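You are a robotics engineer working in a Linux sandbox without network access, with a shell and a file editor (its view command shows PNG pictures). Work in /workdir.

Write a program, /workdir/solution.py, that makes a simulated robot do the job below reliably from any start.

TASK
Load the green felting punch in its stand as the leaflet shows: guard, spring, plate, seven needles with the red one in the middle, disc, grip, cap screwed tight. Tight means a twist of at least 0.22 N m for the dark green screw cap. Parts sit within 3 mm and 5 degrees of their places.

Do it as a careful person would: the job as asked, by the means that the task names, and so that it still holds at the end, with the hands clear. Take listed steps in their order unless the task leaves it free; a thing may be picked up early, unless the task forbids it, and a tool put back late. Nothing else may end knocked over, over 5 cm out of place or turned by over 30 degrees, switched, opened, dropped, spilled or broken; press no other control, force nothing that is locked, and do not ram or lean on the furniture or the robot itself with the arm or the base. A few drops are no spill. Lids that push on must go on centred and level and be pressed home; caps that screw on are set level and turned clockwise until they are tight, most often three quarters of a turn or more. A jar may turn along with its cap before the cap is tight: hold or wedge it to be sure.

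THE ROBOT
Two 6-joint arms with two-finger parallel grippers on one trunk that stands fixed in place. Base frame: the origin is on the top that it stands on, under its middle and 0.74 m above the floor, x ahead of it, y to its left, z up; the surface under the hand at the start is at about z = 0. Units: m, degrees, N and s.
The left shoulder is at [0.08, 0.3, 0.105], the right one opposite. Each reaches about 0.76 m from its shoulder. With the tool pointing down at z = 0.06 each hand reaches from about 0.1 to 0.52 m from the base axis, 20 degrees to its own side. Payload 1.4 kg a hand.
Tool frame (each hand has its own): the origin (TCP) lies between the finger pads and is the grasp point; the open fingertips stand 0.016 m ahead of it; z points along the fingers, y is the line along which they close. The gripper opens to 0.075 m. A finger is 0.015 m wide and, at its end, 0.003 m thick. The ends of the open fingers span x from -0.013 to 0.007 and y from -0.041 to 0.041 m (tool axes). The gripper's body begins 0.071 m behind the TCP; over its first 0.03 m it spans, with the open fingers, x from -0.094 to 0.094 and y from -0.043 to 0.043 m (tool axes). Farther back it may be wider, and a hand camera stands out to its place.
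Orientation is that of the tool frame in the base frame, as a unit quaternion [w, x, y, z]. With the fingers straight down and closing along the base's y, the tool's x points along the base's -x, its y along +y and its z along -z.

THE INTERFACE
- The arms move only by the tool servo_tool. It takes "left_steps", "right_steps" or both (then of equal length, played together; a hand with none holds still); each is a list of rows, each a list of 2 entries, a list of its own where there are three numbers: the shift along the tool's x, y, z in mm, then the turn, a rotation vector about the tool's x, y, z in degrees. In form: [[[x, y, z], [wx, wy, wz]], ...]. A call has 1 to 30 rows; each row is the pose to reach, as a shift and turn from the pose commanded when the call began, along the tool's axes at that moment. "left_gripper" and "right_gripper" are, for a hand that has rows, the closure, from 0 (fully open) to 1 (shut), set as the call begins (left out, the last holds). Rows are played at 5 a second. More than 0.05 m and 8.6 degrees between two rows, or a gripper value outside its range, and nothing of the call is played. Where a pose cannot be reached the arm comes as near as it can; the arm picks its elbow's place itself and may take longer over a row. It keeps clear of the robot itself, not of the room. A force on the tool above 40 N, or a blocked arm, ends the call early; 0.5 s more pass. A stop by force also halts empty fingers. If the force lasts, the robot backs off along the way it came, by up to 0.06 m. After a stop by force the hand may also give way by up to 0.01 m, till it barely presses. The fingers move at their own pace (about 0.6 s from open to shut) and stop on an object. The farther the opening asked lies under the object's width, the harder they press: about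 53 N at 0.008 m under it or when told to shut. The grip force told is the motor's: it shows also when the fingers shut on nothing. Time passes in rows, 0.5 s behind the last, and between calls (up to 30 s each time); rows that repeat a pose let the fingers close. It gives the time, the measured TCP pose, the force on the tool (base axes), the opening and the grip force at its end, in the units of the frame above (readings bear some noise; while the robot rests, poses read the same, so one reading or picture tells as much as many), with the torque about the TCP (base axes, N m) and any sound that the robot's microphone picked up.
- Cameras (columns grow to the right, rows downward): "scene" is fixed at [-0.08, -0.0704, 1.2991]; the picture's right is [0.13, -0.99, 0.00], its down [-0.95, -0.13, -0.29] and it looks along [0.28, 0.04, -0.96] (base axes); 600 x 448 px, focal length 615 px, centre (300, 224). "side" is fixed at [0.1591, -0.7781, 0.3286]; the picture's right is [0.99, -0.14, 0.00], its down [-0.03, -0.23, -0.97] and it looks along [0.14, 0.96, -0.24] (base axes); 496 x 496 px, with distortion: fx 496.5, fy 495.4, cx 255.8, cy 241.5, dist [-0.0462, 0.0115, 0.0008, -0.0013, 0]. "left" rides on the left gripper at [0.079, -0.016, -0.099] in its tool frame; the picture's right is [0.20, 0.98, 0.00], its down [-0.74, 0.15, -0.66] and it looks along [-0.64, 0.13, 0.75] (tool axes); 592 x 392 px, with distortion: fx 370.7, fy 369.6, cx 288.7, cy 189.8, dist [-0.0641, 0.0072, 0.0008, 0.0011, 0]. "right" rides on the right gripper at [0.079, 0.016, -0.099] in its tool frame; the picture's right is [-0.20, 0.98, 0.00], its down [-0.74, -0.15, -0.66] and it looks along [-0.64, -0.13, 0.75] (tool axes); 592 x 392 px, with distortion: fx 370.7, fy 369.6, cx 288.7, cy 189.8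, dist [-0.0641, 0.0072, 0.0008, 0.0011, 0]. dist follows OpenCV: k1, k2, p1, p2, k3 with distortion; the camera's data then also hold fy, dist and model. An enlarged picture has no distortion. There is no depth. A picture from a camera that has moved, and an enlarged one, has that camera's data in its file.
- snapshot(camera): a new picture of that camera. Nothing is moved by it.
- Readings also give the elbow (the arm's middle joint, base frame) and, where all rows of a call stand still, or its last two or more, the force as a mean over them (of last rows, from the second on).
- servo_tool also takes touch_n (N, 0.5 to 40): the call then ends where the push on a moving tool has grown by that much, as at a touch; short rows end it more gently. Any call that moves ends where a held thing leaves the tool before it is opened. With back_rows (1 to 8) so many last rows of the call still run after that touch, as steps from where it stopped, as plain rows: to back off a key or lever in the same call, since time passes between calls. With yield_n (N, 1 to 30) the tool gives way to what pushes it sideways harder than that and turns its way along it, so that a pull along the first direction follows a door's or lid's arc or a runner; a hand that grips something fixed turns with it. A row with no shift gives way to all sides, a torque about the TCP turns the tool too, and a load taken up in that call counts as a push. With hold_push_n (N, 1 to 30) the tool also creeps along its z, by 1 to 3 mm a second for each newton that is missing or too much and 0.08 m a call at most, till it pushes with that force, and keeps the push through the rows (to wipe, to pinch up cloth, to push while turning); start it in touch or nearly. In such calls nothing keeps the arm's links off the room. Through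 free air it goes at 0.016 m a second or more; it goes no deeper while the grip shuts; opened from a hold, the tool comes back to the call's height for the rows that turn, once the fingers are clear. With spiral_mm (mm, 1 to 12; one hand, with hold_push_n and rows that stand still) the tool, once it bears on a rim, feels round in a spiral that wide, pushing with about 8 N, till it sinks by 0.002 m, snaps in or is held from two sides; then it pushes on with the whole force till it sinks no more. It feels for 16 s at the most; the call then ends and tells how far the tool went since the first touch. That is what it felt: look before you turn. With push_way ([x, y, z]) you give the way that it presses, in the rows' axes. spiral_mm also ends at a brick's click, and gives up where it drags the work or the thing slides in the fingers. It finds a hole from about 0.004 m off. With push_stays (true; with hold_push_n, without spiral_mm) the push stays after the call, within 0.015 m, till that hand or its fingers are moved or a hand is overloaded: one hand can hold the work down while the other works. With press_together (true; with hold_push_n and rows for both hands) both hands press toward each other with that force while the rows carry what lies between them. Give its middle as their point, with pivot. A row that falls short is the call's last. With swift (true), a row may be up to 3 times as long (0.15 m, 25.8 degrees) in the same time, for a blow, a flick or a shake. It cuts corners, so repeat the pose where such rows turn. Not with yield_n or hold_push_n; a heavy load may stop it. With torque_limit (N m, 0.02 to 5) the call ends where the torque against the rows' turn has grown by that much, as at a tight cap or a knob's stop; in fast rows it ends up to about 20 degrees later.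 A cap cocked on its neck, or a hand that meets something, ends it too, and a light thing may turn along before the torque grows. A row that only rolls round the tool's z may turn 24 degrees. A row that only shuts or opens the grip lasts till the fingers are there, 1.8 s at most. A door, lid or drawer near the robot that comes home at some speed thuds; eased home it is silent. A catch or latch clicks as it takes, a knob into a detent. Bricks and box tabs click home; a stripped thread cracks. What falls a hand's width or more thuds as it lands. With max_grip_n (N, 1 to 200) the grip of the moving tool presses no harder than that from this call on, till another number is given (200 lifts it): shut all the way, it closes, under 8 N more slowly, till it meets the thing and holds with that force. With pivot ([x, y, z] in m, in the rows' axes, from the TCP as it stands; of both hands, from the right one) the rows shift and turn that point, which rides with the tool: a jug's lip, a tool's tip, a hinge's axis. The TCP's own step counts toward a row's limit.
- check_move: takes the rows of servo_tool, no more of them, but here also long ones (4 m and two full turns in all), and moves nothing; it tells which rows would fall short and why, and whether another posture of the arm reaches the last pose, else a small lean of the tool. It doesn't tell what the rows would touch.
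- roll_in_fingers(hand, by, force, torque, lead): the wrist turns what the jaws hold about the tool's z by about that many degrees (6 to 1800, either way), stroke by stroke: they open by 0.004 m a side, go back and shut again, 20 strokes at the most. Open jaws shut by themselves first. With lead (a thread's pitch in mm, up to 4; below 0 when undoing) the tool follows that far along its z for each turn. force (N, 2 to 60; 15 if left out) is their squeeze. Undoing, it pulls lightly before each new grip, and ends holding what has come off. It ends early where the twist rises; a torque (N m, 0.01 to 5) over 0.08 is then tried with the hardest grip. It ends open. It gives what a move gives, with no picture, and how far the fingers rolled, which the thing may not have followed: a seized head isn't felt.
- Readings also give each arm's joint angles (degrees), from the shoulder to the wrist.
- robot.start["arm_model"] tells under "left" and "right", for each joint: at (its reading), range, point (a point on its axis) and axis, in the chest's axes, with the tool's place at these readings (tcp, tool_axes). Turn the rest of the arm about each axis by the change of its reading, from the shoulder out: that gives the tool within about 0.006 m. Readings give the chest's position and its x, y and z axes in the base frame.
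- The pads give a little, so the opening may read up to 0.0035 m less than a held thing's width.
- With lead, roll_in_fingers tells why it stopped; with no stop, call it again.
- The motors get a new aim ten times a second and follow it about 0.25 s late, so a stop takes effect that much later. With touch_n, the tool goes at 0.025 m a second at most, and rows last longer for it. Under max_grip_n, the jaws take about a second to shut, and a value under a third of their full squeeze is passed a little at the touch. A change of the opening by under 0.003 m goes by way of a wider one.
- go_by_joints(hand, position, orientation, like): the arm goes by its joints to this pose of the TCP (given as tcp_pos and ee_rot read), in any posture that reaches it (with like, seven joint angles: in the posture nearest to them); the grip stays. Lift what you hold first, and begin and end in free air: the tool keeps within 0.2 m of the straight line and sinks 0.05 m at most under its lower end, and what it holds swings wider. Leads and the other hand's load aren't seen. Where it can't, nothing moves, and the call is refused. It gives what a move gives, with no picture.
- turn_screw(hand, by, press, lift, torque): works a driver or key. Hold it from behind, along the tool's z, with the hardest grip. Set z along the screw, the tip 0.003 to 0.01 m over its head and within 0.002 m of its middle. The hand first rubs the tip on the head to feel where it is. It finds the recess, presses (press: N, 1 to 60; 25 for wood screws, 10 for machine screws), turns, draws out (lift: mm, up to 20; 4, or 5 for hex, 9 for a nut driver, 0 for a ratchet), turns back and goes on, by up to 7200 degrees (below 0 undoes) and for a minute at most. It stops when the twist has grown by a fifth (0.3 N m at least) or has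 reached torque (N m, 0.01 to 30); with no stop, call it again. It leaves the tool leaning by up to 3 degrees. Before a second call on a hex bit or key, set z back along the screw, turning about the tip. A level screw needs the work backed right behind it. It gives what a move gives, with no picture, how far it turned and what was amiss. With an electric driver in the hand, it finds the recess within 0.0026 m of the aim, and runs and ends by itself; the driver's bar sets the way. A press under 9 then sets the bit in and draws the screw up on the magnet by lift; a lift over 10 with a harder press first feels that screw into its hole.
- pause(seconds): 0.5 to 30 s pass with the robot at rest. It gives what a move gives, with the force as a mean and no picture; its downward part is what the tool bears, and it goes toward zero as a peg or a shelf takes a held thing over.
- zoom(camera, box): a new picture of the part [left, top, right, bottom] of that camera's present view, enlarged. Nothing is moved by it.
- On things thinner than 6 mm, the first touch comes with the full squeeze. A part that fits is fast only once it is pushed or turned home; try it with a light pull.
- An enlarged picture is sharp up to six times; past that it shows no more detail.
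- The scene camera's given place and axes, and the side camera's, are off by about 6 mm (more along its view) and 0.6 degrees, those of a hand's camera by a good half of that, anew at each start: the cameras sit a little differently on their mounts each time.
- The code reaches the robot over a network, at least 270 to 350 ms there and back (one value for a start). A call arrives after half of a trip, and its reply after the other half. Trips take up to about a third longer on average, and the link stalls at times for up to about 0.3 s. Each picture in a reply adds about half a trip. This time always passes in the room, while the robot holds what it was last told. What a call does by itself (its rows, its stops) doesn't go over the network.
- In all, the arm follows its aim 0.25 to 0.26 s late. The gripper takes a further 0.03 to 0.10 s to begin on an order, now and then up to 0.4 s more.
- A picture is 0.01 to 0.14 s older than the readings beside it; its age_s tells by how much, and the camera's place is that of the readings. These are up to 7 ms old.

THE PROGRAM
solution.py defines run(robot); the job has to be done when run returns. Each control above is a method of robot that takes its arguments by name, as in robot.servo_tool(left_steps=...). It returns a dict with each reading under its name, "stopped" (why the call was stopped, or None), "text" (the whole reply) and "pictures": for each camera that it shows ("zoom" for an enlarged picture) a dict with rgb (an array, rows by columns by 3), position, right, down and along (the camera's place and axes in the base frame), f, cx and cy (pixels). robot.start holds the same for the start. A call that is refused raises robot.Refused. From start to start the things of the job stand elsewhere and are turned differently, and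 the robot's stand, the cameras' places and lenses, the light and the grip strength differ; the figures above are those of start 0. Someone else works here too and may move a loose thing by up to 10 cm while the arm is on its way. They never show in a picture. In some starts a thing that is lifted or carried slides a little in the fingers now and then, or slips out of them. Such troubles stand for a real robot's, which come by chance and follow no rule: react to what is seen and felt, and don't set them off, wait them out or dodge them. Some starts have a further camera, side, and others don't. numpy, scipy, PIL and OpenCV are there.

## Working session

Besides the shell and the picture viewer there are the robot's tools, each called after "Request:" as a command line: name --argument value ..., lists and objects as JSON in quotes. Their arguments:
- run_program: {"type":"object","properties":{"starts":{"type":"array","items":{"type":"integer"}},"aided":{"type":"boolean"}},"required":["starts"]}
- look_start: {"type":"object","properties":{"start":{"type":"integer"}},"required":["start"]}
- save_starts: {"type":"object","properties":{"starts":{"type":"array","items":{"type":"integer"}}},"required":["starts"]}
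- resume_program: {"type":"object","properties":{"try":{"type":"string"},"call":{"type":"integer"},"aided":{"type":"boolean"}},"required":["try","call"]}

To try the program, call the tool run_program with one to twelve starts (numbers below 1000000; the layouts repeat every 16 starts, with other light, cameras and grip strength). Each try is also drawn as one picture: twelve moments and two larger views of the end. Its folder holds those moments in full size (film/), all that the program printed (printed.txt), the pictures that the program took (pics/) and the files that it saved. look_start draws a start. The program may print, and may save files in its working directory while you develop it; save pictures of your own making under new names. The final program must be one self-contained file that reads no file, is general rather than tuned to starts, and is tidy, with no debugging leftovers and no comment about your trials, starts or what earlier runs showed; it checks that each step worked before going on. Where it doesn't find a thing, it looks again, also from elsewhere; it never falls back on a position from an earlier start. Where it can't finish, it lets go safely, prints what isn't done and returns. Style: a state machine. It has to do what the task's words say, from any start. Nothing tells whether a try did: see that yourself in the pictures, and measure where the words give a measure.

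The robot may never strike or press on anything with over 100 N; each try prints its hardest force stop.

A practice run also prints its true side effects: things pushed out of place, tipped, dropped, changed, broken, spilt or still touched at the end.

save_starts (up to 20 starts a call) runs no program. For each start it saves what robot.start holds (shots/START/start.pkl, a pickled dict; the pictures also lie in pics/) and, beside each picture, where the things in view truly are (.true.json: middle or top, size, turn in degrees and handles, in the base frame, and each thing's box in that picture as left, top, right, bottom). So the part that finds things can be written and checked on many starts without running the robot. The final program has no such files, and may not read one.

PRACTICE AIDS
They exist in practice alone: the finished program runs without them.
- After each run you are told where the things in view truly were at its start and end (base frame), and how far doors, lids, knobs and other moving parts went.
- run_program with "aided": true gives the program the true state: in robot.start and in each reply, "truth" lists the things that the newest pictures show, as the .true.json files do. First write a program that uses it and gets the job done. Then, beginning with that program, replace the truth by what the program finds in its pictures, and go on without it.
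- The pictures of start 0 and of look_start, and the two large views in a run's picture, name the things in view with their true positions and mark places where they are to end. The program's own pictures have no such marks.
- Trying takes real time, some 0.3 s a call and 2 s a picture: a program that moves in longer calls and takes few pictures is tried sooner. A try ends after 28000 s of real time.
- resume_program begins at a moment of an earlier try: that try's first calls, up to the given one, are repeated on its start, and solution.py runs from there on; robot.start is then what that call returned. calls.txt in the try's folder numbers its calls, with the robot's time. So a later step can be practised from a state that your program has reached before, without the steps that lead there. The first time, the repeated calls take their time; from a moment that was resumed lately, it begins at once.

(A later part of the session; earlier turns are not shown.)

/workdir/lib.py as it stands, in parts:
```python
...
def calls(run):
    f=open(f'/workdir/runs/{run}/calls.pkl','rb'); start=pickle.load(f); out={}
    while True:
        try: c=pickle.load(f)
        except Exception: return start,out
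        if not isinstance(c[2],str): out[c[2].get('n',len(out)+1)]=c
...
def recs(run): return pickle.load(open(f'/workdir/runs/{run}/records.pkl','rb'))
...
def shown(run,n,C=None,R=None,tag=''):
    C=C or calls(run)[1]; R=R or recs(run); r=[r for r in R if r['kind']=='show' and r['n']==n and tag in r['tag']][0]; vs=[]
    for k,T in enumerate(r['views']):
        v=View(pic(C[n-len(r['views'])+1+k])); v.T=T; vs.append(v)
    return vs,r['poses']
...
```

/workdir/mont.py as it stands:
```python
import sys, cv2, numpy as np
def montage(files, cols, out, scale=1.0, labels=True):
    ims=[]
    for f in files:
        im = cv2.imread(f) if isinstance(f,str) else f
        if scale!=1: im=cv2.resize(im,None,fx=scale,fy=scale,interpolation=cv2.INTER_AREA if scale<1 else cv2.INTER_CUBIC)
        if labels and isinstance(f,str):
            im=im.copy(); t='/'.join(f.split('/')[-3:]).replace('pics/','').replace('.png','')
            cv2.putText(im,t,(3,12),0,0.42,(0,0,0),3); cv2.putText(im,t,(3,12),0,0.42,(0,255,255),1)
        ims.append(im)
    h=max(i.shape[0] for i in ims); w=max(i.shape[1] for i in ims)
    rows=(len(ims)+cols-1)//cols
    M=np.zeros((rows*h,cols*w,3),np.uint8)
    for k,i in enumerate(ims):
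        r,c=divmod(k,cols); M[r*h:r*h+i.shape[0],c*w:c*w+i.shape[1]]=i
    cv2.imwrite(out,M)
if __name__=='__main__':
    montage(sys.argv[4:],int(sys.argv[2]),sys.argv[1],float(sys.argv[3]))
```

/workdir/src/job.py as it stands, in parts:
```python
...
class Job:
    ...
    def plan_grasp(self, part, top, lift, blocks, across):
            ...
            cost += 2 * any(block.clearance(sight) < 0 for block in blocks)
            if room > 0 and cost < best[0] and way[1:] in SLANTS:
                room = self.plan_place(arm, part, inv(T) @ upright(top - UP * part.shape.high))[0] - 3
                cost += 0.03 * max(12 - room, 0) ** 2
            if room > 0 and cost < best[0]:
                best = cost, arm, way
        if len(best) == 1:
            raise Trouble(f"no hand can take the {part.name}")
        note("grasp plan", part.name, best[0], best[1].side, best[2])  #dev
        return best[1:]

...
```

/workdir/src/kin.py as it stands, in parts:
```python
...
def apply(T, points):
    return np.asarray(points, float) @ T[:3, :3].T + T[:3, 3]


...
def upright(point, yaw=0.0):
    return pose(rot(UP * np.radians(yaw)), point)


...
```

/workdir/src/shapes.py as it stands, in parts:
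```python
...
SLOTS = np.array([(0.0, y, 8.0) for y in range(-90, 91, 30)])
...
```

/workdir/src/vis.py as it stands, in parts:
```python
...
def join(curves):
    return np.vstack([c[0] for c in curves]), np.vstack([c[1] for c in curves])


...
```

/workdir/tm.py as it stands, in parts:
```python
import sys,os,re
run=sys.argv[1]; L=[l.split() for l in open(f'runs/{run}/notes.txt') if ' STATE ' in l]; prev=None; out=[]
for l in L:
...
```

Request:
run_program --starts '[32,33,34,35,37,38,39,40,43,44,45,50]' --aided true

```text
start 32: the program ran to its end; ended at 597 s after 378 calls; force stops 0; side effects: none; picture: runs/021_start32/film.png
truly, at the start (base frame, m): clear guard tube middle [0.395, 0.05, 0.018], turned -106.0 degrees; guard spring middle [0.127, 0.062, 0.012], turned -66.0 degrees; white needle plate middle [0.171, 0.214, 0.013], turned -75.0 degrees; yellow topped needle middle [0.316, 0.056, 0.047], turned -4.0 degrees; yellow topped needle middle [0.313, 0.026, 0.047], turned -4.0 degrees; yellow topped needle middle [0.325, 0.176, 0.047], turned -4.0 degrees; black pressure disc middle [0.386, -0.07, 0.007], turned 136.0 degrees; orange grip ring middle [0.265, -0.167, 0.01], turned -101.0 degrees; dark green screw cap middle [0.318, -0.26, 0.022], turned -25.0 degrees; folded teal t-shirt middle [0.293, -0.424, 0.03], turned -89.0 degrees; folded teal t-shirt middle [0.299, -0.419, 0.01], turned -91.0 degrees; beech needle rack middle [0.318, 0.116, 0.023], turned -94.0 degrees; mended teal t-shirt middle [0.549, -0.417, 0.033], its own corners (two of the hem, then the upper outer ends) [[0.451, -0.443, 0.002], [0.542, -0.455, 0.002], [0.622, -0.484, 0.003], [0.508, -0.348, 0.003]], the middle of its top edge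 [0.651, -0.383, 0.009], 22% lying open; green punch barrel middle [0.265, -0.08, 0.07], turned -90.0 degrees; punch leaflet middle [0.575, -0.021, 0.133], turned -78.0 degrees
truly, at the end (base frame, m): clear guard tube middle [0.395, 0.05, 0.018], turned -106.0 degrees; guard spring middle [0.127, 0.062, 0.012], turned -66.0 degrees; white needle plate middle [0.171, 0.214, 0.013], turned -75.0 degrees; yellow topped needle middle [0.315, 0.059, 0.047], turned -54.0 degrees; yellow topped needle middle [0.313, 0.029, 0.047], turned -55.0 degrees; yellow topped needle middle [0.326, 0.209, 0.047], turned -34.0 degrees; yellow topped needle middle [0.323, 0.179, 0.048], turned -34.0 degrees; yellow topped needle middle [0.322, 0.149, 0.047], turned -44.0 degrees; black pressure disc middle [0.386, -0.07, 0.007], turned 136.0 degrees; orange grip ring middle [0.265, -0.167, 0.01], turned -101.0 degrees; dark green screw cap middle [0.318, -0.26, 0.022], turned -25.0 degrees; beech needle rack middle [0.318, 0.12, 0.023], turned -94.0 degrees; folded teal t-shirt middle [0.293, -0.424, 0.03], turned -89.0 degrees; folded teal t-shirt middle [0.299, -0.419, 0.01], turned -91.0 degrees; green punch barrel middle [0.265, -0.08, 0.07], turned -90.0 degrees; punch leaflet middle [0.575, -0.021, 0.133], turned -78.0 degrees
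Not done: disc, grip, cap, tightening the cap

start 33: the program ran to its end; ended at 674 s after 424 calls; force stops 0; side effects: none; picture: runs/021_start33/film.png
truly, at the start (base frame, m): clear guard tube middle [0.138, -0.154, 0.018], turned -65.0 degrees; guard spring middle [0.267, 0.175, 0.012], turned -53.0 degrees; white needle plate middle [0.204, 0.316, 0.013], turned -54.0 degrees; red topped needle middle [0.393, 0.207, 0.047], turned 11.0 degrees; yellow topped needle middle [0.399, 0.178, 0.047], turned 11.0 degrees; yellow topped needle middle [0.371, 0.325, 0.047], turned 11.0 degrees; yellow topped needle middle [0.376, 0.296, 0.047], turned 11.0 degrees; yellow topped needle middle [0.382, 0.266, 0.047], turned 11.0 degrees; yellow topped needle middle [0.388, 0.237, 0.047], turned 11.0 degrees; black pressure disc middle [0.286, -0.114, 0.007], turned -72.0 degrees; orange grip ring middle [0.37, -0.115, 0.01], turned -105.0 degrees; dark green screw cap middle [0.133, 0.028, 0.022], turned 114.0 degrees; beech needle rack middle [0.385, 0.236, 0.023], turned -79.0 degrees; folded teal t-shirt middle [0.293, -0.324, 0.03], turned -89.0 degrees; folded teal t-shirt middle [0.299, -0.319, 0.01], turned -91.0 degrees; mended teal t-shirt middle [0.549, -0.317, 0.033], its own corners (two of the hem, then the upper outer ends) [[0.451, -0.343, 0.002], [0.542, -0.355, 0.002], [0.622, -0.384, 0.003], [0.508, -0.248, 0.003]], the middle of its top edge [0.651, -0.283, 0.009], 22% lying open
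truly, at the end (base frame, m): clear guard tube middle [0.138, -0.154, 0.018], turned -65.0 degrees; guard spring middle [0.267, 0.175, 0.012], turned -53.0 degrees; white needle plate middle [0.204, 0.316, 0.013], turned -54.0 degrees; red topped needle middle [0.389, 0.204, 0.047], turned -30.0 degrees; yellow topped needle middle [0.395, 0.174, 0.047], turned -32.0 degrees; yellow topped needle middle [0.362, 0.322, 0.047], turned 14.0 degrees; yellow topped needle middle [0.367, 0.293, 0.048], turned 15.0 degrees; yellow topped needle middle [0.374, 0.263, 0.048], turned -22.0 degrees; yellow topped needle middle [0.377, 0.234, 0.048], turned -159.0 degrees; black pressure disc middle [0.286, -0.114, 0.007], turned -72.0 degrees; orange grip ring middle [0.37, -0.115, 0.01], turned -105.0 degrees; dark green screw cap middle [0.133, 0.028, 0.022], turned 114.0 degrees; beech needle rack middle [0.38, 0.234, 0.023], turned -77.0 degrees; folded teal t-shirt middle [0.293, -0.324, 0.03], turned -89.0 degrees; folded teal t-shirt middle [0.299, -0.319, 0.01], turned -91.0 degrees; punch leaflet middle [0.555, 0.101, 0.133], turned -92.0 degrees
Not done: disc, grip, cap, tightening the cap

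start 34: the program ran to its end; ended at 623 s after 384 calls; force stops 0; side effects: none; picture: runs/021_start34/film.png
truly, at the start (base frame, m): clear guard tube middle [0.068, 0.125, 0.018], turned 61.0 degrees; guard spring middle [0.165, 0.087, 0.012], turned -122.0 degrees; white needle plate middle [0.237, 0.305, 0.013], turned 40.0 degrees; yellow topped needle middle [0.347, 0.057, 0.047], turned 9.0 degrees; yellow topped needle middle [0.351, 0.027, 0.047], turned 9.0 degrees; black pressure disc middle [0.172, -0.013, 0.007], turned 178.0 degrees; orange grip ring middle [0.193, -0.204, 0.01], turned -86.0 degrees; dark green screw cap middle [0.374, -0.064, 0.022], turned 128.0 degrees; folded teal t-shirt middle [0.293, -0.424, 0.03], turned -89.0 degrees; folded teal t-shirt middle [0.299, -0.419, 0.01], turned -91.0 degrees; beech needle rack middle [0.336, 0.116, 0.023], turned -81.0 degrees; mended teal t-shirt middle [0.549, -0.417, 0.033], its own corners (two of the hem, then the upper outer ends) [[0.451, -0.443, 0.002], [0.542, -0.455, 0.002], [0.622, -0.484, 0.003], [0.508, -0.348, 0.003]], the middle of its top edge [0.651, -0.383, 0.009], 22% lying open; green punch barrel middle [0.265, -0.08, 0.07], turned -90.0 degrees; punch leaflet middle [0.547, 0.057, 0.133], turned -83.0 degrees
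truly, at the end (base frame, m): clear guard tube middle [0.068, 0.125, 0.018], turned 61.0 degrees; guard spring middle [0.165, 0.087, 0.012], turned -122.0 degrees; white needle plate middle [0.237, 0.305, 0.013], turned 40.0 degrees; yellow topped needle middle [0.349, 0.057, 0.047], turned 25.0 degrees; yellow topped needle middle [0.352, 0.028, 0.048], turned 26.0 degrees; yellow topped needle middle [0.326, 0.203, 0.048], turned -25.0 degrees; yellow topped needle middle [0.33, 0.174, 0.047], turned -36.0 degrees; yellow topped needle middle [0.335, 0.145, 0.047], turned -35.0 degrees; black pressure disc middle [0.172, -0.013, 0.007], turned 178.0 degrees; orange grip ring middle [0.193, -0.204, 0.01], turned -86.0 degrees; dark green screw cap middle [0.374, -0.064, 0.022], turned 128.0 degrees; beech needle rack middle [0.338, 0.116, 0.023], turned -82.0 degrees; folded teal t-shirt middle [0.293, -0.424, 0.03], turned -89.0 degrees; folded teal t-shirt middle [0.299, -0.419, 0.01], turned -91.0 degrees; punch leaflet middle [0.547, 0.057, 0.133], turned -83.0 degrees; green punch barrel middle [0.265, -0.08, 0.07], turned -90.0 degrees
Not done: disc, grip, cap, tightening the cap

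start 35: the program ran to its end; ended at 661 s after 401 calls; force stops 0; side effects: none; picture: runs/021_start35/film.png
truly, at the start (base frame, m): clear guard tube middle [0.194, 0.193, 0.018], turned -83.0 degrees; guard spring middle [0.188, 0.114, 0.012], turned -128.0 degrees; white needle plate middle [0.253, 0.206, 0.013], turned -9.0 degrees; yellow topped needle middle [0.338, 0.22, 0.047], turned -2.0 degrees; yellow topped needle middle [0.337, 0.19, 0.047], turned -2.0 degrees; yellow topped needle middle [0.335, 0.13, 0.047], turned -2.0 degrees; black pressure disc middle [0.259, -0.19, 0.007], turned 130.0 degrees; orange grip ring middle [0.119, -0.12, 0.01], turned -69.0 degrees; dark green screw cap middle [0.197, 0.014, 0.022], turned 94.0 degrees; beech needle rack middle [0.333, 0.13, 0.023], turned -92.0 degrees; punch leaflet middle [0.512, 0.112, 0.133], turned -86.0 degrees; folded teal t-shirt middle [0.293, -0.424, 0.03], turned -89.0 degrees; folded teal t-shirt middle [0.299, -0.419, 0.01], turned -91.0 degrees; mended teal t-shirt middle [0.549, -0.417, 0.033], its own corners (two of the hem, then the upper outer ends) [[0.451, -0.443, 0.002], [0.542, -0.455, 0.002], [0.622, -0.484, 0.003], [0.508, -0.348, 0.003]], the middle of its top edge [0.651, -0.383, 0.009], 22% lying open; green punch barrel middle [0.265, -0.08, 0.07], turned -90.0 degrees
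truly, at the end (base frame, m): clear guard tube middle [0.194, 0.193, 0.018], turned -83.0 degrees; guard spring middle [0.188, 0.114, 0.012], turned -128.0 degrees; white needle plate middle [0.253, 0.206, 0.013], turned -9.0 degrees; yellow topped needle middle [0.336, 0.222, 0.048], turned -34.0 degrees; yellow topped needle middle [0.337, 0.193, 0.047], turned -5.0 degrees; yellow topped needle middle [0.335, 0.163, 0.048], turned -16.0 degrees; yellow topped needle middle [0.335, 0.131, 0.047], turned -44.0 degrees; black pressure disc middle [0.259, -0.19, 0.007], turned 130.0 degrees; orange grip ring middle [0.119, -0.12, 0.01], turned -69.0 degrees; dark green screw cap middle [0.197, 0.014, 0.022], turned 94.0 degrees; beech needle rack middle [0.334, 0.133, 0.023], turned -90.0 degrees; punch leaflet middle [0.512, 0.112, 0.133], turned -86.0 degrees; folded teal t-shirt middle [0.293, -0.424, 0.03], turned -89.0 degrees; folded teal t-shirt middle [0.299, -0.419, 0.01], turned -91.0 degrees; green punch barrel middle [0.265, -0.08, 0.07], turned -90.0 degrees; mended teal t-shirt middle [0.549, -0.417, 0.033], its own corners (two of the hem, then the upper outer ends) [[0.451, -0.443, 0.002], [0.542, -0.455, 0.002], [0.622, -0.484, 0.003], [0.508, -0.348, 0.003]], the middle of its top edge [0.651, -0.383, 0.009], 22% lying open
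Not done: disc, grip, cap, tightening the cap

start 37: the program ran to its end; ended at 626 s after 393 calls; force stops 0; side effects: none; picture: runs/021_start37/film.png
truly, at the start (base frame, m): clear guard tube middle [0.396, -0.073, 0.018], turned 10.0 degrees; guard spring middle [0.232, 0.099, 0.012], turned -87.0 degrees; white needle plate middle [0.228, 0.226, 0.013], turned 178.0 degrees; red topped needle middle [0.356, 0.054, 0.047], turned 4.0 degrees; yellow topped needle middle [0.358, 0.024, 0.047], turned 4.0 degrees; yellow topped needle middle [0.361, -0.006, 0.047], turned 4.0 degrees; yellow topped needle middle [0.347, 0.174, 0.047], turned 4.0 degrees; yellow topped needle middle [0.349, 0.144, 0.047], turned 4.0 degrees; yellow topped needle middle [0.351, 0.114, 0.047], turned 4.0 degrees; yellow topped needle middle [0.354, 0.084, 0.047], turned 4.0 degrees; black pressure disc middle [0.25, -0.192, 0.007], turned -113.0 degrees; orange grip ring middle [0.173, -0.169, 0.01], turned -146.0 degrees; dark green screw cap middle [0.099, -0.081, 0.022], turned 102.0 degrees; folded teal t-shirt middle [0.293, -0.424, 0.03], turned -89.0 degrees; folded teal t-shirt middle [0.299, -0.419, 0.01], turned -91.0 degrees; mended teal t-shirt middle [0.549, -0.417, 0.033], its own corners (two of the hem, then the upper outer ends) [[0.451, -0.443, 0.002], [0.542, -0.455, 0.002], [0.622, -0.484, 0.003], [0.508, -0.348, 0.003]], the middle of its top edge [0.651, -0.383, 0.009], 22% lying open
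truly, at the end (base frame, m): clear guard tube middle [0.396, -0.073, 0.018], turned 10.0 degrees; guard spring middle [0.232, 0.099, 0.012], turned -87.0 degrees; white needle plate middle [0.228, 0.226, 0.013], turned 178.0 degrees; red topped needle middle [0.348, 0.055, 0.047], turned -44.0 degrees; yellow topped needle middle [0.35, 0.025, 0.047], turned -44.0 degrees; yellow topped needle middle [0.352, -0.003, 0.048], turned 130.0 degrees; yellow topped needle middle [0.34, 0.175, 0.048], turned -34.0 degrees; yellow topped needle middle [0.343, 0.145, 0.047], turned -15.0 degrees; yellow topped needle middle [0.344, 0.116, 0.048], turned -15.0 degrees; yellow topped needle middle [0.343, 0.087, 0.049], turned 174.0 degrees; black pressure disc middle [0.25, -0.192, 0.007], turned -113.0 degrees; orange grip ring middle [0.173, -0.169, 0.01], turned -146.0 degrees; dark green screw cap middle [0.099, -0.081, 0.022], turned 102.0 degrees; beech needle rack middle [0.345, 0.086, 0.023], turned -86.0 degrees; folded teal t-shirt middle [0.293, -0.424, 0.03], turned -89.0 degrees; folded teal t-shirt middle [0.299, -0.419, 0.01], turned -91.0 degrees
Not done: disc, grip, cap, tightening the cap

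start 38: the program ran to its end; ended at 593 s after 378 calls; force stops 0; side effects: none; picture: runs/021_start38/film.png
truly, at the start (base frame, m): clear guard tube middle [0.163, 0.053, 0.018], turned -57.0 degrees; guard spring middle [0.177, 0.124, 0.012], turned -66.0 degrees; white needle plate middle [0.006, 0.161, 0.013], turned -163.0 degrees; yellow topped needle middle [0.265, 0.282, 0.047], turned -4.0 degrees; yellow topped needle middle [0.263, 0.252, 0.047], turned -4.0 degrees; black pressure disc middle [0.081, -0.066, 0.007], turned -106.0 degrees; orange grip ring middle [0.372, -0.202, 0.01], turned -127.0 degrees; dark green screw cap middle [0.283, -0.058, 0.022], turned 111.0 degrees; mended teal t-shirt middle [0.499, -0.367, 0.033], its own corners (two of the hem, then the upper outer ends) [[0.401, -0.393, 0.002], [0.492, -0.405, 0.002], [0.572, -0.434, 0.003], [0.458, -0.298, 0.003]], the middle of its top edge [0.601, -0.333, 0.009], 22% lying open; beech needle rack middle [0.257, 0.192, 0.023], turned -94.0 degrees; folded teal t-shirt middle [0.243, -0.374, 0.03], turned -89.0 degrees; folded teal t-shirt middle [0.249, -0.369, 0.01], turned -91.0 degrees; punch leaflet middle [0.433, 0.08, 0.133], turned -90.0 degrees; green punch barrel middle [0.215, -0.03, 0.07], turned -90.0 degrees
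truly, at the end (base frame, m): clear guard tube middle [0.163, 0.053, 0.018], turned -57.0 degrees; guard spring middle [0.177, 0.124, 0.012], turned -66.0 degrees; white needle plate middle [0.006, 0.161, 0.013], turned -163.0 degrees; yellow topped needle middle [0.267, 0.296, 0.048], turned -14.0 degrees; yellow topped needle middle [0.267, 0.266, 0.047], turned -24.0 degrees; yellow topped needle middle [0.265, 0.236, 0.047], turned -35.0 degrees; black pressure disc middle [0.081, -0.066, 0.007], turned -106.0 degrees; orange grip ring middle [0.372, -0.202, 0.01], turned -127.0 degrees; dark green screw cap middle [0.283, -0.058, 0.022], turned 111.0 degrees; beech needle rack middle [0.261, 0.206, 0.023], turned -93.0 degrees; folded teal t-shirt middle [0.243, -0.374, 0.03], turned -89.0 degrees; folded teal t-shirt middle [0.249, -0.369, 0.01], turned -91.0 degrees; punch leaflet middle [0.433, 0.08, 0.133], turned -90.0 degrees; mended teal t-shirt middle [0.499, -0.367, 0.033], its own corners (two of the hem, then the upper outer ends) [[0.401, -0.393, 0.002], [0.492, -0.405, 0.002], [0.572, -0.434, 0.003], [0.458, -0.298, 0.003]], the middle of its top edge [0.601, -0.333, 0.009], 22% lying open; green punch barrel middle [0.215, -0.03, 0.07], turned -90.0 degrees
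Not done: disc, grip, cap, tightening the cap

start 39: the program ran to its end; ended at 736 s after 444 calls; force stops 0; side effects: none; picture: runs/021_start39/film.png
truly, at the start (base frame, m): clear guard tube middle [0.356, -0.137, 0.018], turned 21.0 degrees; guard spring middle [0.216, 0.058, 0.012], turned -75.0 degrees; white needle plate middle [0.256, 0.243, 0.013], turned 115.0 degrees; red topped needle middle [0.36, 0.105, 0.047], turned -20.0 degrees; yellow topped needle middle [0.35, 0.076, 0.047], turned -20.0 degrees; yellow topped needle middle [0.339, 0.048, 0.047], turned -20.0 degrees; yellow topped needle middle [0.402, 0.217, 0.047], turned -20.0 degrees; yellow topped needle middle [0.391, 0.189, 0.047], turned -20.0 degrees; yellow topped needle middle [0.381, 0.161, 0.047], turned -20.0 degrees; yellow topped needle middle [0.37, 0.133, 0.047], turned -20.0 degrees; black pressure disc middle [0.394, -0.043, 0.007], turned -41.0 degrees; orange grip ring middle [0.123, -0.084, 0.01], turned 54.0 degrees; dark green screw cap middle [0.244, -0.236, 0.022], turned 101.0 degrees; beech needle rack middle [0.368, 0.133, 0.023], turned -110.0 degrees; folded teal t-shirt middle [0.293, -0.424, 0.03], turned -89.0 degrees; folded teal t-shirt middle [0.299, -0.419, 0.01], turned -91.0 degrees
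truly, at the end (base frame, m): clear guard tube middle [0.356, -0.137, 0.018], turned 21.0 degrees; guard spring middle [0.216, 0.058, 0.012], turned -75.0 degrees; white needle plate middle [0.256, 0.243, 0.013], turned 115.0 degrees; red topped needle middle [0.365, 0.12, 0.048], turned -41.0 degrees; yellow topped needle middle [0.357, 0.092, 0.048], turned -52.0 degrees; yellow topped needle middle [0.348, 0.062, 0.048], turned -51.0 degrees; yellow topped needle middle [0.397, 0.236, 0.048], turned -20.0 degrees; yellow topped needle middle [0.39, 0.21, 0.048], turned 1.0 degrees; yellow topped needle middle [0.382, 0.179, 0.048], turned -6.0 degrees; yellow topped needle middle [0.374, 0.15, 0.048], turned -13.0 degrees; black pressure disc middle [0.394, -0.043, 0.007], turned -41.0 degrees; orange grip ring middle [0.123, -0.084, 0.01], turned 54.0 degrees; dark green screw cap middle [0.244, -0.236, 0.022], turned 101.0 degrees; beech needle rack middle [0.373, 0.15, 0.023], turned -106.0 degrees; folded teal t-shirt middle [0.293, -0.424, 0.03], turned -89.0 degrees; punch leaflet middle [0.566, 0.031, 0.133], turned -89.0 degrees
Not done: disc, grip, cap, tightening the cap

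start 40: the program ran to its end; ended at 604 s after 382 calls; force stops 0; side effects: none; picture: runs/021_start40/film.png
truly, at the start (base frame, m): clear guard tube middle [0.158, -0.126, 0.018], turned 1.0 degrees; guard spring middle [0.245, 0.095, 0.012], turned 167.0 degrees; white needle plate middle [0.181, 0.246, 0.013], turned 12.0 degrees; yellow topped needle middle [0.339, 0.067, 0.047], turned -21.0 degrees; yellow topped needle middle [0.404, 0.234, 0.047], turned -21.0 degrees; yellow topped needle middle [0.393, 0.206, 0.047], turned -21.0 degrees; yellow topped needle middle [0.382, 0.178, 0.047], turned -21.0 degrees; black pressure disc middle [0.383, -0.007, 0.007], turned -50.0 degrees; orange grip ring middle [0.389, -0.122, 0.01], turned -158.0 degrees; dark green screw cap middle [0.194, -0.02, 0.022], turned -178.0 degrees; beech needle rack middle [0.369, 0.151, 0.023], turned -111.0 degrees; folded teal t-shirt middle [0.293, -0.424, 0.03], turned -89.0 degrees; folded teal t-shirt middle [0.299, -0.419, 0.01], turned -91.0 degrees; mended teal t-shirt middle [0.549, -0.417, 0.033], its own corners (two of the hem, then the upper outer ends) [[0.451, -0.443, 0.002], [0.542, -0.455, 0.002], [0.622, -0.484, 0.003], [0.508, -0.348, 0.003]], the middle of its top edge [0.651, -0.383, 0.009], 22% lying open; green punch barrel middle [0.265, -0.08, 0.07], turned -90.0 degrees; punch leaflet middle [0.566, 0.003, 0.133], turned -88.0 degrees
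truly, at the end (base frame, m): clear guard tube middle [0.158, -0.126, 0.018], turned 1.0 degrees; guard spring middle [0.245, 0.095, 0.012], turned 167.0 degrees; white needle plate middle [0.181, 0.246, 0.013], turned 12.0 degrees; yellow topped needle middle [0.346, 0.087, 0.047], turned -54.0 degrees; yellow topped needle middle [0.41, 0.256, 0.048], turned -24.0 degrees; yellow topped needle middle [0.398, 0.227, 0.048], turned -33.0 degrees; yellow topped needle middle [0.388, 0.2, 0.048], turned -34.0 degrees; black pressure disc middle [0.383, -0.007, 0.007], turned -50.0 degrees; orange grip ring middle [0.389, -0.122, 0.01], turned -158.0 degrees; dark green screw cap middle [0.194, -0.02, 0.022], turned -178.0 degrees; beech needle rack middle [0.376, 0.172, 0.023], turned -111.0 degrees; folded teal t-shirt middle [0.293, -0.424, 0.03], turned -89.0 degrees; folded teal t-shirt middle [0.299, -0.419, 0.01], turned -91.0 degrees; punch leaflet middle [0.566, 0.003, 0.133], turned -88.0 degrees; mended teal t-shirt middle [0.549, -0.417, 0.033], its own corners (two of the hem, then the upper outer ends) [[0.451, -0.443, 0.002], [0.542, -0.455, 0.002], [0.622, -0.484, 0.003], [0.508, -0.348, 0.003]], the middle of its top edge [0.651, -0.383, 0.009], 22% lying open; green punch barrel middle [0.265, -0.08, 0.07], turned -90.0 degrees
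Not done: disc, grip, cap, tightening the cap

start 43: the program ran to its end; ended at 696 s after 411 calls; force stops 0; side effects: none; picture: runs/021_start43/film.png
truly, at the start (base frame, m): clear guard tube middle [0.1, -0.047, 0.018], turned -145.0 degrees; guard spring middle [0.225, 0.115, 0.012], turned -113.0 degrees; white needle plate middle [0.196, 0.28, 0.013], turned 77.0 degrees; black pressure disc middle [0.308, -0.24, 0.007], turned -166.0 degrees; orange grip ring middle [0.35, -0.139, 0.01], turned 70.0 degrees; dark green screw cap middle [0.146, -0.22, 0.022], turned 93.0 degrees; folded teal t-shirt middle [0.293, -0.424, 0.03], turned -89.0 degrees; folded teal t-shirt middle [0.299, -0.419, 0.01], turned -91.0 degrees; beech needle rack middle [0.343, 0.118, 0.023], turned -77.0 degrees; mended teal t-shirt middle [0.549, -0.417, 0.033], its own corners (two of the hem, then the upper outer ends) [[0.451, -0.443, 0.002], [0.542, -0.455, 0.002], [0.622, -0.484, 0.003], [0.508, -0.348, 0.003]], the middle of its top edge [0.651, -0.383, 0.009], 22% lying open; green punch barrel middle [0.265, -0.08, 0.07], turned -90.0 degrees; punch leaflet middle [0.561, 0.023, 0.133], turned -95.0 degrees
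truly, at the end (base frame, m): clear guard tube middle [0.1, -0.047, 0.018], turned -145.0 degrees; guard spring middle [0.225, 0.115, 0.012], turned -113.0 degrees; white needle plate middle [0.196, 0.28, 0.013], turned 77.0 degrees; yellow topped needle middle [0.336, 0.202, 0.047], turned -33.0 degrees; yellow topped needle middle [0.343, 0.172, 0.048], turned -34.0 degrees; yellow topped needle middle [0.351, 0.144, 0.047], turned -35.0 degrees; yellow topped needle middle [0.359, 0.114, 0.047], turned -36.0 degrees; black pressure disc middle [0.308, -0.24, 0.007], turned -166.0 degrees; orange grip ring middle [0.35, -0.139, 0.01], turned 70.0 degrees; dark green screw cap middle [0.146, -0.22, 0.022], turned 93.0 degrees; beech needle rack middle [0.357, 0.116, 0.023], turned -76.0 degrees; folded teal t-shirt middle [0.293, -0.424, 0.03], turned -89.0 degrees; folded teal t-shirt middle [0.299, -0.419, 0.01], turned -91.0 degrees; punch leaflet middle [0.561, 0.023, 0.133], turned -95.0 degrees; green punch barrel middle [0.265, -0.08, 0.07], turned -90.0 degrees; mended teal t-shirt middle [0.549, -0.417, 0.033], its own corners (two of the hem, then the upper outer ends) [[0.451, -0.443, 0.002], [0.542, -0.455, 0.002], [0.622, -0.484, 0.003], [0.508, -0.348, 0.003]], the middle of its top edge [0.651, -0.383, 0.009], 22% lying open
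Not done: disc, grip, cap, tightening the cap

start 44: the program ran to its end; ended at 605 s after 378 calls; force stops 0; side effects: none; picture: runs/021_start44/film.png
truly, at the start (base frame, m): clear guard tube middle [0.133, 0.03, 0.018], turned -136.0 degrees; guard spring middle [0.218, 0.035, 0.012], turned -109.0 degrees; white needle plate middle [0.222, 0.232, 0.013], turned 106.0 degrees; red topped needle middle [0.329, 0.117, 0.047], turned -1.0 degrees; yellow topped needle middle [0.331, 0.237, 0.047], turned -1.0 degrees; yellow topped needle middle [0.331, 0.207, 0.047], turned -1.0 degrees; yellow topped needle middle [0.33, 0.177, 0.047], turned -1.0 degrees; yellow topped needle middle [0.329, 0.147, 0.047], turned -1.0 degrees; black pressure disc middle [0.262, -0.237, 0.007], turned 169.0 degrees; orange grip ring middle [0.135, -0.069, 0.01], turned -108.0 degrees; dark green screw cap middle [0.179, -0.156, 0.022], turned -77.0 degrees; beech needle rack middle [0.327, 0.147, 0.023], turned -91.0 degrees; folded teal t-shirt middle [0.293, -0.424, 0.03], turned -89.0 degrees; folded teal t-shirt middle [0.299, -0.419, 0.01], turned -91.0 degrees; mended teal t-shirt middle [0.549, -0.417, 0.033], its own corners (two of the hem, then the upper outer ends) [[0.451, -0.443, 0.002], [0.542, -0.455, 0.002], [0.622, -0.484, 0.003], [0.508, -0.348, 0.003]], the middle of its top edge [0.651, -0.383, 0.009], 22% lying open; green punch barrel middle [0.265, -0.08, 0.07], turned -90.0 degrees
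truly, at the end (base frame, m): clear guard tube middle [0.133, 0.03, 0.018], turned -136.0 degrees; guard spring middle [0.218, 0.035, 0.012], turned -109.0 degrees; white needle plate middle [0.222, 0.232, 0.013], turned 106.0 degrees; red topped needle middle [0.334, 0.151, 0.048], turned -45.0 degrees; yellow topped needle middle [0.342, 0.271, 0.048], turned -15.0 degrees; yellow topped needle middle [0.34, 0.241, 0.048], turned -24.0 degrees; yellow topped needle middle [0.338, 0.21, 0.048], turned -36.0 degrees; yellow topped needle middle [0.336, 0.181, 0.048], turned -34.0 degrees; black pressure disc middle [0.262, -0.237, 0.007], turned 169.0 degrees; orange grip ring middle [0.135, -0.069, 0.01], turned -108.0 degrees; dark green screw cap middle [0.179, -0.156, 0.022], turned -77.0 degrees; beech needle rack middle [0.335, 0.182, 0.023], turned -94.0 degrees; folded teal t-shirt middle [0.293, -0.424, 0.03], turned -89.0 degrees; folded teal t-shirt middle [0.299, -0.419, 0.01], turned -91.0 degrees; punch leaflet middle [0.539, 0.01, 0.133], turned -111.0 degrees; mended teal t-shirt middle [0.549, -0.417, 0.033], its own corners (two of the hem, then the upper outer ends) [[0.451, -0.443, 0.002], [0.542, -0.455, 0.002], [0.622, -0.484, 0.003], [0.508, -0.348, 0.003]], the middle of its top edge [0.651, -0.383, 0.009], 22% lying open
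Not done: disc, grip, cap, tightening the cap

start 45: the program ran to its end; ended at 674 s after 418 calls; force stops 0; side effects: none; picture: runs/021_start45/film.png
truly, at the start (base frame, m): clear guard tube middle [0.236, 0.228, 0.018], turned 90.0 degrees; guard spring middle [0.213, 0.16, 0.012], turned -118.0 degrees; white needle plate middle [0.004, 0.114, 0.013], turned -178.0 degrees; red topped needle middle [0.334, 0.071, 0.047], turned 1.0 degrees; yellow topped needle middle [0.334, 0.041, 0.047], turned 1.0 degrees; black pressure disc middle [0.079, -0.075, 0.007], turned 102.0 degrees; orange grip ring middle [0.207, -0.154, 0.01], turned -76.0 degrees; dark green screw cap middle [0.316, -0.192, 0.022], turned -158.0 degrees; mended teal t-shirt middle [0.499, -0.367, 0.033], its own corners (two of the hem, then the upper outer ends) [[0.401, -0.393, 0.002], [0.492, -0.405, 0.002], [0.572, -0.434, 0.003], [0.458, -0.298, 0.003]], the middle of its top edge [0.601, -0.333, 0.009], 22% lying open; punch leaflet middle [0.501, 0.105, 0.133], turned -88.0 degrees; beech needle rack middle [0.331, 0.101, 0.023], turned -89.0 degrees; folded teal t-shirt middle [0.243, -0.374, 0.03], turned -89.0 degrees; folded teal t-shirt middle [0.249, -0.369, 0.01], turned -91.0 degrees; green punch barrel middle [0.215, -0.03, 0.07], turned -90.0 degrees
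truly, at the end (base frame, m): clear guard tube middle [0.236, 0.228, 0.018], turned 90.0 degrees; guard spring middle [0.213, 0.16, 0.012], turned -118.0 degrees; white needle plate middle [0.004, 0.114, 0.013], turned -178.0 degrees; red topped needle middle [0.333, 0.074, 0.048], turned -47.0 degrees; yellow topped needle middle [0.332, 0.044, 0.048], turned -46.0 degrees; yellow topped needle middle [0.337, 0.194, 0.047], turned -34.0 degrees; yellow topped needle middle [0.336, 0.164, 0.048], turned -44.0 degrees; yellow topped needle middle [0.334, 0.133, 0.048], turned -46.0 degrees; black pressure disc middle [0.079, -0.075, 0.007], turned 102.0 degrees; orange grip ring middle [0.207, -0.154, 0.01], turned -76.0 degrees; dark green screw cap middle [0.316, -0.192, 0.022], turned -158.0 degrees; beech needle rack middle [0.332, 0.104, 0.023], turned -92.0 degrees; punch leaflet middle [0.501, 0.105, 0.133], turned -88.0 degrees; folded teal t-shirt middle [0.243, -0.374, 0.03], turned -89.0 degrees; folded teal t-shirt middle [0.249, -0.369, 0.01], turned -91.0 degrees; green punch barrel middle [0.215, -0.03, 0.07], turned -90.0 degrees
Not done: disc, grip, cap, tightening the cap

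start 50: the program ran to its end; ended at 609 s after 384 calls; force stops 0; side effects: none; picture: runs/021_start50/film.png
truly, at the start (base frame, m): clear guard tube middle [0.068, 0.125, 0.018], turned 61.0 degrees; guard spring middle [0.165, 0.087, 0.012], turned -122.0 degrees; white needle plate middle [0.237, 0.305, 0.013], turned 40.0 degrees; yellow topped needle middle [0.347, 0.057, 0.047], turned 9.0 degrees; black pressure disc middle [0.172, -0.013, 0.007], turned 178.0 degrees; orange grip ring middle [0.193, -0.204, 0.01], turned -86.0 degrees; dark green screw cap middle [0.374, -0.064, 0.022], turned 128.0 degrees; folded teal t-shirt middle [0.293, -0.424, 0.03], turned -89.0 degrees; folded teal t-shirt middle [0.299, -0.419, 0.01], turned -91.0 degrees; beech needle rack middle [0.336, 0.116, 0.023], turned -81.0 degrees; mended teal t-shirt middle [0.549, -0.417, 0.033], its own corners (two of the hem, then the upper outer ends) [[0.451, -0.443, 0.002], [0.542, -0.455, 0.002], [0.622, -0.484, 0.003], [0.508, -0.348, 0.003]], the middle of its top edge [0.651, -0.383, 0.009], 22% lying open; green punch barrel middle [0.265, -0.08, 0.07], turned -90.0 degrees; punch leaflet middle [0.547, 0.057, 0.133], turned -83.0 degrees
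truly, at the end (base frame, m): clear guard tube middle [0.068, 0.125, 0.018], turned 61.0 degrees; guard spring middle [0.165, 0.087, 0.012], turned -122.0 degrees; white needle plate middle [0.237, 0.305, 0.013], turned 40.0 degrees; yellow topped needle middle [0.347, 0.067, 0.047], turned 27.0 degrees; yellow topped needle middle [0.324, 0.213, 0.048], turned -34.0 degrees; yellow topped needle middle [0.327, 0.183, 0.048], turned -74.0 degrees; yellow topped needle middle [0.333, 0.154, 0.048], turned -33.0 degrees; yellow topped needle middle [0.339, 0.123, 0.047], turned -44.0 degrees; black pressure disc middle [0.172, -0.013, 0.007], turned 178.0 degrees; orange grip ring middle [0.193, -0.204, 0.01], turned -86.0 degrees; dark green screw cap middle [0.374, -0.064, 0.022], turned 128.0 degrees; beech needle rack middle [0.337, 0.125, 0.023], turned -81.0 degrees; folded teal t-shirt middle [0.293, -0.424, 0.03], turned -89.0 degrees; folded teal t-shirt middle [0.299, -0.419, 0.01], turned -91.0 degrees; punch leaflet middle [0.547, 0.057, 0.133], turned -83.0 degrees; green punch barrel middle [0.265, -0.08, 0.07], turned -90.0 degrees
Not done: disc, grip, cap, tightening the cap
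```

```bash
cd /workdir; for s in 32 34 38 40 44 50 33 35 37 39 43 45; do echo -n "$s: "; grep DRAW runs/021_start$s/notes.txt | awk '{printf "%s ", substr($5,1,1)}'; echo; done; grep -h "DRAW.*JAM" runs/021_*/notes.txt | sed -E 's/ +/ /g; s/, /,/g' | cut -c1-220; echo; grep -h DRAW runs/021_start35/notes.txt runs/021_start39/notes.txt| sed -E 's/ +/ /g; s/, /,/g' | cut -c1-200
```

```text
32: f f f f f f f 
34: f f f f f f f 
38: f f f f f f f 
40: f f f f f f f 
44: f J f f f f f 
50: f f f f f J f 
33: f f f f f f f 
35: f f f f f f f 
37: J f f f f f f 
39: f f f f f f f 
43: J f f f f f f 
45: J f f f f f f 
[120] DRAW 1.5 0 JAM [-4. 2. 0. -1. 0.] (-61.0,2,17) (-61.0,2,17) [(2.0,1),(3.9,0),(3.9,22),(3.5,51),(3.5,51),(3.5,51),(3.5,51),(3.5,48),(3.9,22),(4.3,22)]
[130] DRAW 1.5 0 JAM [ 7. -13. 0. 2. 0.] (14.0,3,16) (13.0,3,15) [(1.3,4),(1.0,30),(1.7,14),(5.6,0),(2.6,0),(2.6,0),(2.3,0),(6.6,0),(6.3,0),(7.3,0),(6.3,0),(5.6,1),(1.7,6)]
[160] DRAW 0 1 JAM [6. 9. 0. 1. 0.] (-45.0,1,14) (-45.0,1,14) [(1.0,45),(0.8,49),(1.0,52),(1.0,51),(1.0,49),(1.0,50),(1.0,48),(1.0,48),(1.0,50),(1.0,51)]
[125] DRAW 1.5 0 JAM [-1. -6. 0. -1. 0.] (-44.0,3,16) (-44.0,3,16) [(5.0,0),(1.1,60),(1.9,1),(5.3,0),(1.9,1),(3.8,0),(2.1,0),(4.2,0),(8.0,0),(5.0,0),(2.1,1),(1.7,3)]
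[338] DRAW 0 5 JAM [0. 1. 0. 0. 0.] (-34.0,2,15) (-34.0,2,15) [(0.9,52),(0.9,50),(0.9,54),(0.9,52),(0.9,50),(0.9,53),(0.9,46),(0.9,48),(0.9,53),(0.9,53)]

[120] DRAW 1.5 0 free [0. 0. 0. 1. 0.] (-45.0,2,18) (-45.0,2,19) [(0.9,54),(5.5,0),(6.1,0),(1.7,26),(7.8,2),(5.2,0),(2.0,2),(1.4,53),(4.1,0),(8.1,0),(4.9,0),(0.9,54)]
[163] DRAW 1.5 1 free [2. 3. 0. 0. 0.] (-45.0,0,19) (-45.0,0,19) [(3.5,0),(2.3,0),(1.7,3),(1.7,5),(0.9,54),(4.6,0),(2.0,2),(2.3,0),(1.4,4),(1.7,5)]
[206] DRAW 1.5 2 free [0. 0. 0. 0. 0.] (-45.0,1,19) (-45.0,1,19) [(4.3,0),(2.0,0),(0.9,51),(4.6,0),(0.9,54),(2.0,1),(2.0,1),(4.9,0),(4.6,0),(0.9,52)]
[256] DRAW 1.5 3 free [0. 0. 0. 0. 0.] (-45.0,0,18) (-45.0,0,19) [(0.9,54),(3.8,0),(4.1,0),(13.3,0),(2.3,0),(5.8,0),(7.5,0),(2.6,0),(4.1,0),(4.9,0),(6.1,0),(1.7,4)]
[308] DRAW 1.5 4 free [0. 0. 0. 0. 0.] (-16.0,1,20) (-16.0,1,20) [(4.6,0),(4.6,0),(1.7,5),(2.0,1),(3.8,0),(4.9,0),(4.9,0),(4.1,0),(4.3,0),(3.8,0),(4.9,0),(2.3,0),(4.9,6)]
[355] DRAW 1.5 5 free [0. 0. 0. 0. 0.] (-6.0,0,20) (-6.0,0,20) [(7.5,0),(2.3,0),(4.6,0),(4.9,0),(4.9,0),(4.1,0),(4.6,0),(4.1,0),(2.0,1),(3.8,0),(1.7,2)]
[398] DRAW 1.5 6 free [-1. 0. 0. 0. 0.] (-34.0,1,17) (-34.0,1,17) [(2.3,0),(7.0,0),(3.8,0),(4.9,0),(1.2,53),(4.9,0),(4.9,0),(4.9,0),(0.9,48),(0.9,49)]
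[123] DRAW 1.5 0 free [1. 2. 0. 0. 0.] (-56.0,1,18) (-56.0,1,19) [(2.0,0),(4.4,0),(4.4,0),(5.1,0),(1.7,2),(2.0,1),(1.7,6),(4.8,0),(4.8,0),(4.8,0),(6.1,0),(1.7,6)]
[178] DRAW 1.5 1 free [1. 1. 0. 0. 0.] (-55.0,1,20) (-55.0,1,20) [(3.4,0),(6.5,6),(3.7,0),(7.8,1),(2.7,0),(1.7,4),(1.0,58),(4.4,0),(4.4,0),(1.7,1),(4.8,0),(4.8,0),(2.0,0),(1.0,54)]
[233] DRAW 1.5 2 free [1. 2. 0. 0. 0.] (-45.0,1,19) (-45.0,1,19) [(5.4,0),(5.8,0),(4.8,0),(2.4,0),(1.7,12),(1.0,53),(1.4,5),(1.4,6),(1.7,7),(2.7,0),(2.0,1),(2.4,0),(4.1,0),(8.8,6)]
[285] DRAW 1.5 3 free [5. 7. 0. 0. 0.] (-17.0,1,19) (-17.0,1,19) [(2.4,0),(4.8,0),(5.8,0),(4.8,0),(1.0,57),(1.7,4),(2.0,0),(4.4,0),(4.8,0),(4.8,0),(4.8,0),(3.7,0),(1.4,13)]
[337] DRAW 1.5 4 free [1. 6. 0. 0. 0.] (-7.0,1,19) (-7.0,1,19) [(3.4,0),(4.8,0),(1.4,5),(1.7,48),(4.8,0),(4.4,0),(2.4,0),(4.4,0),(4.8,0),(2.0,0),(4.4,0),(4.8,0),(1.0,25)]
[386] DRAW 1.5 5 free [4. 3. 0. 1. 0.] (3.0,1,8) (3.0,1,8) [(3.7,0),(4.8,0),(2.0,1),(2.0,0),(3.7,1),(2.7,0),(2.4,0),(4.4,0),(4.1,0),(4.8,0),(1.0,58)]
[441] DRAW 1.5 6 free [ 0. -6. 0. -1. 0.] (-24.0,1,8) (-22.0,1,8) [(1.4,4),(2.0,1),(11.2,6),(4.4,0),(2.0,1),(4.1,0),(1.4,2),(2.7,0),(0.7,57),(4.8,0),(5.1,0),(2.0,1),(2.0,1),(1.0,58)]
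```

```bash
cd /workdir && cat > t.py <<'E'
from lib import *
ims=[]
for s,n,k in [(37,119,0),(43,129,0),(44,159,1),(45,124,0),(50,337,5)]:
    run=f'021_start{s}'; st,C=calls(run); R=recs(run); out=[]
    print(s,[l.strip() for l in open(f'runs/{run}/notes.txt') if 'grasp plan' in l][k])
    first=max(r['n'] for r in R if r['kind']=='show' and r['tag']=='rack' and r['n']<n)
    for m in range(first,n):
        tr=C[m][2].get('truth'); rk=[t for t in tr if 'rack' in t['name']][0]
        nd=sorted([t for t in tr if 'topped' in t['name']],key=lambda t:np.linalg.norm(np.array(t['centre'][:2])*1000-apply(upright(np.array(rk['centre'])*1000,rk['yaw']+90),SLOTS[k])[:2]))[0]
        g=[v for a,v in C[m][1].items() if 'gripper' in a]; d=(np.array(nd['centre'])-rk['centre'])*1000
        d0=d if m==first else d0
        out.append(('' if not g else 'C' if g[0]>.9 else 'o')+f"{(d-d0)[0]:.0f},{(d-d0)[1]:.0f}y{nd['yaw']:.0f}t{nd['tilt']}")
    print(' '.join(out).replace('-0,','0,').replace('-0y','0y'))
    v=shown(run,n,C,R,'lifted')[0][0]; ims.append(cv2.resize(v.rgb[::-1,::-1,::-1][100:,196:396],None,fx=1.5,fy=1.5,interpolation=cv2.INTER_CUBIC))
cv2.imwrite('v/m.png',np.hstack(ims))
E
python3 t.py
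```

```text
37 [77] grasp plan red needle 1.94 right (40, 20, 0)
0,0y4t1 0,0y4t1 0,0y4t1 0,0y4t1 C0,1y54t1 o0,2y54t2 0,2y54t2 C0,0y37t2 o0,-2y-78t1 1,-1y-2t0 C0,-2y-46t0 o0,-2y-49t0 0,-2y-50t0 C0,-2y-50t0 o0,-2y-52t0 0,-2y-52t0 C-1,-2y-53t0 o-1,-2y-55t0 -1,-2y-55t0 C-1,-3y-55t0 o-1,-3y-57t0 -1,-3y-57t0 C-2,-2y-57t0 o-2,-2y-58t0 -2,-2y-58t0 C-1,-2y-58t0 o-1,-2y-59t0 -1,-2y-59t0 C-2,-2y-60t0 o-2,-2y-61t0 -2,-2y-61t0 C-2,-2y-61t0 -2,-1y-61t2
43 [77] grasp plan red needle 2.55 right (40, 20, 0)
0,0y13t1 0,0y13t1 0,0y13t1 0,0y13t1 0,0y13t1 C1,1y56t1 o1,1y56t1 1,1y56t1 C0,1y27t1 o1,1y27t1 1,1y27t1 C1,2y56t1 o1,2y56t1 1,2y56t1 C1,1y41t2 o2,1y25t1 2,1y25t1 C1,1y60t2 o1,1y56t1 1,1y56t1 C1,0y22t2 o1,0y22t2 1,0y22t2 C1,3y56t1 o1,3y57t1 1,3y57t1 C2,3y56t1 o2,3y28t1 2,3y28t1 C2,3y28t1 o3,4y50t1 3,4y50t1 C3,3y50t1 o3,4y30t1 3,4y30t1 C3,4y30t1 o3,3y50t1 3,3y50t1 C4,4y49t1 o4,3y30t1 4,3y30t1 C3,4y56t1 3,5y54t3
44 [120] grasp plan needle 1 1.38 left (-30, 25, 0)
0,0y-1t1 0,0y-1t1 0,0y-1t1 0,0y-1t1 C0,0y-15t1 o-1,0y-16t2 -1,0y-16t2 C0,-1y-46t1 o0,-1y-46t1 0,-1y-46t1 C2,-1y-14t1 o2,-1y-14t1 2,-1y-14t1 C1,-3y-45t1 o1,-3y-45t1 1,-3y-45t1 C1,-1y-17t1 o1,-1y-17t1 1,-1y-17t1 C1,-2y-43t1 o1,-2y-43t1 1,-2y-43t1 C2,-1y-15t1 o2,-1y-15t1 2,-1y-15t1 C1,-2y-42t1 o1,-2y-42t1 1,-2y-42t1 C2,-2y-17t1 o2,-2y-17t1 2,-2y-17t1 C2,-2y-43t1 0,-2y-45t1
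45 [77] grasp plan red needle 1.91 left (-30, 20, 0)
0,0y1t1 0,0y1t1 0,0y1t1 0,0y1t1 0,0y1t1 0,0y1t1 C0,0y1t1 o1,1y-13t1 1,1y-13t1 C-1,0y-44t1 o-1,0y-43t1 -1,0y-43t1 C-1,1y-15t1 o-1,1y-14t1 -1,1y-14t1 C0,0y-15t1 o0,1y-38t1 0,1y-38t1 C0,0y-15t1 o0,0y-14t1 0,0y-14t1 C-1,1y-15t1 o-1,1y-14t1 -1,1y-14t1 C-1,0y-15t1 o-1,0y-14t1 -1,0y-14t1 C-1,0y-14t1 o-2,0y-40t1 -2,0y-40t1 C-2,0y-39t1 o-1,0y-18t1 -1,0y-18t1 C-1,0y-18t1 o-1,0y-39t1 -1,0y-39t1 C-1,1y-15t1 o-1,1y-14t1 -1,1y-14t1 C-1,0y-40t1 -2,1y-44t3
50 [298] grasp plan needle 5 2.01 left (-20, 25, 0)
0,0y9t2 0,0y9t2 0,0y9t2 0,0y9t2 C0,0y-8t2 o0,0y-7t2 0,0y-7t2 C0,-1y-34t1 o0,-1y-34t1 0,-1y-34t1 C0,0y-7t2 o0,0y-7t2 0,0y-7t2 C0,-1y-36t2 o0,-1y-35t2 0,-1y-35t2 C0,0y-9t2 o-1,-1y-8t1 -1,-1y-8t1 C0,-1y-34t1 o0,-1y-34t1 0,-1y-34t1 C0,0y-4t1 o0,0y-5t1 0,0y-5t1 C0,-1y-36t1 o0,-1y-36t1 0,-1y-36t1 C0,0y-4t2 o0,0y-4t2 0,0y-4t2 C1,0y-35t1 0,-2y-34t2
```

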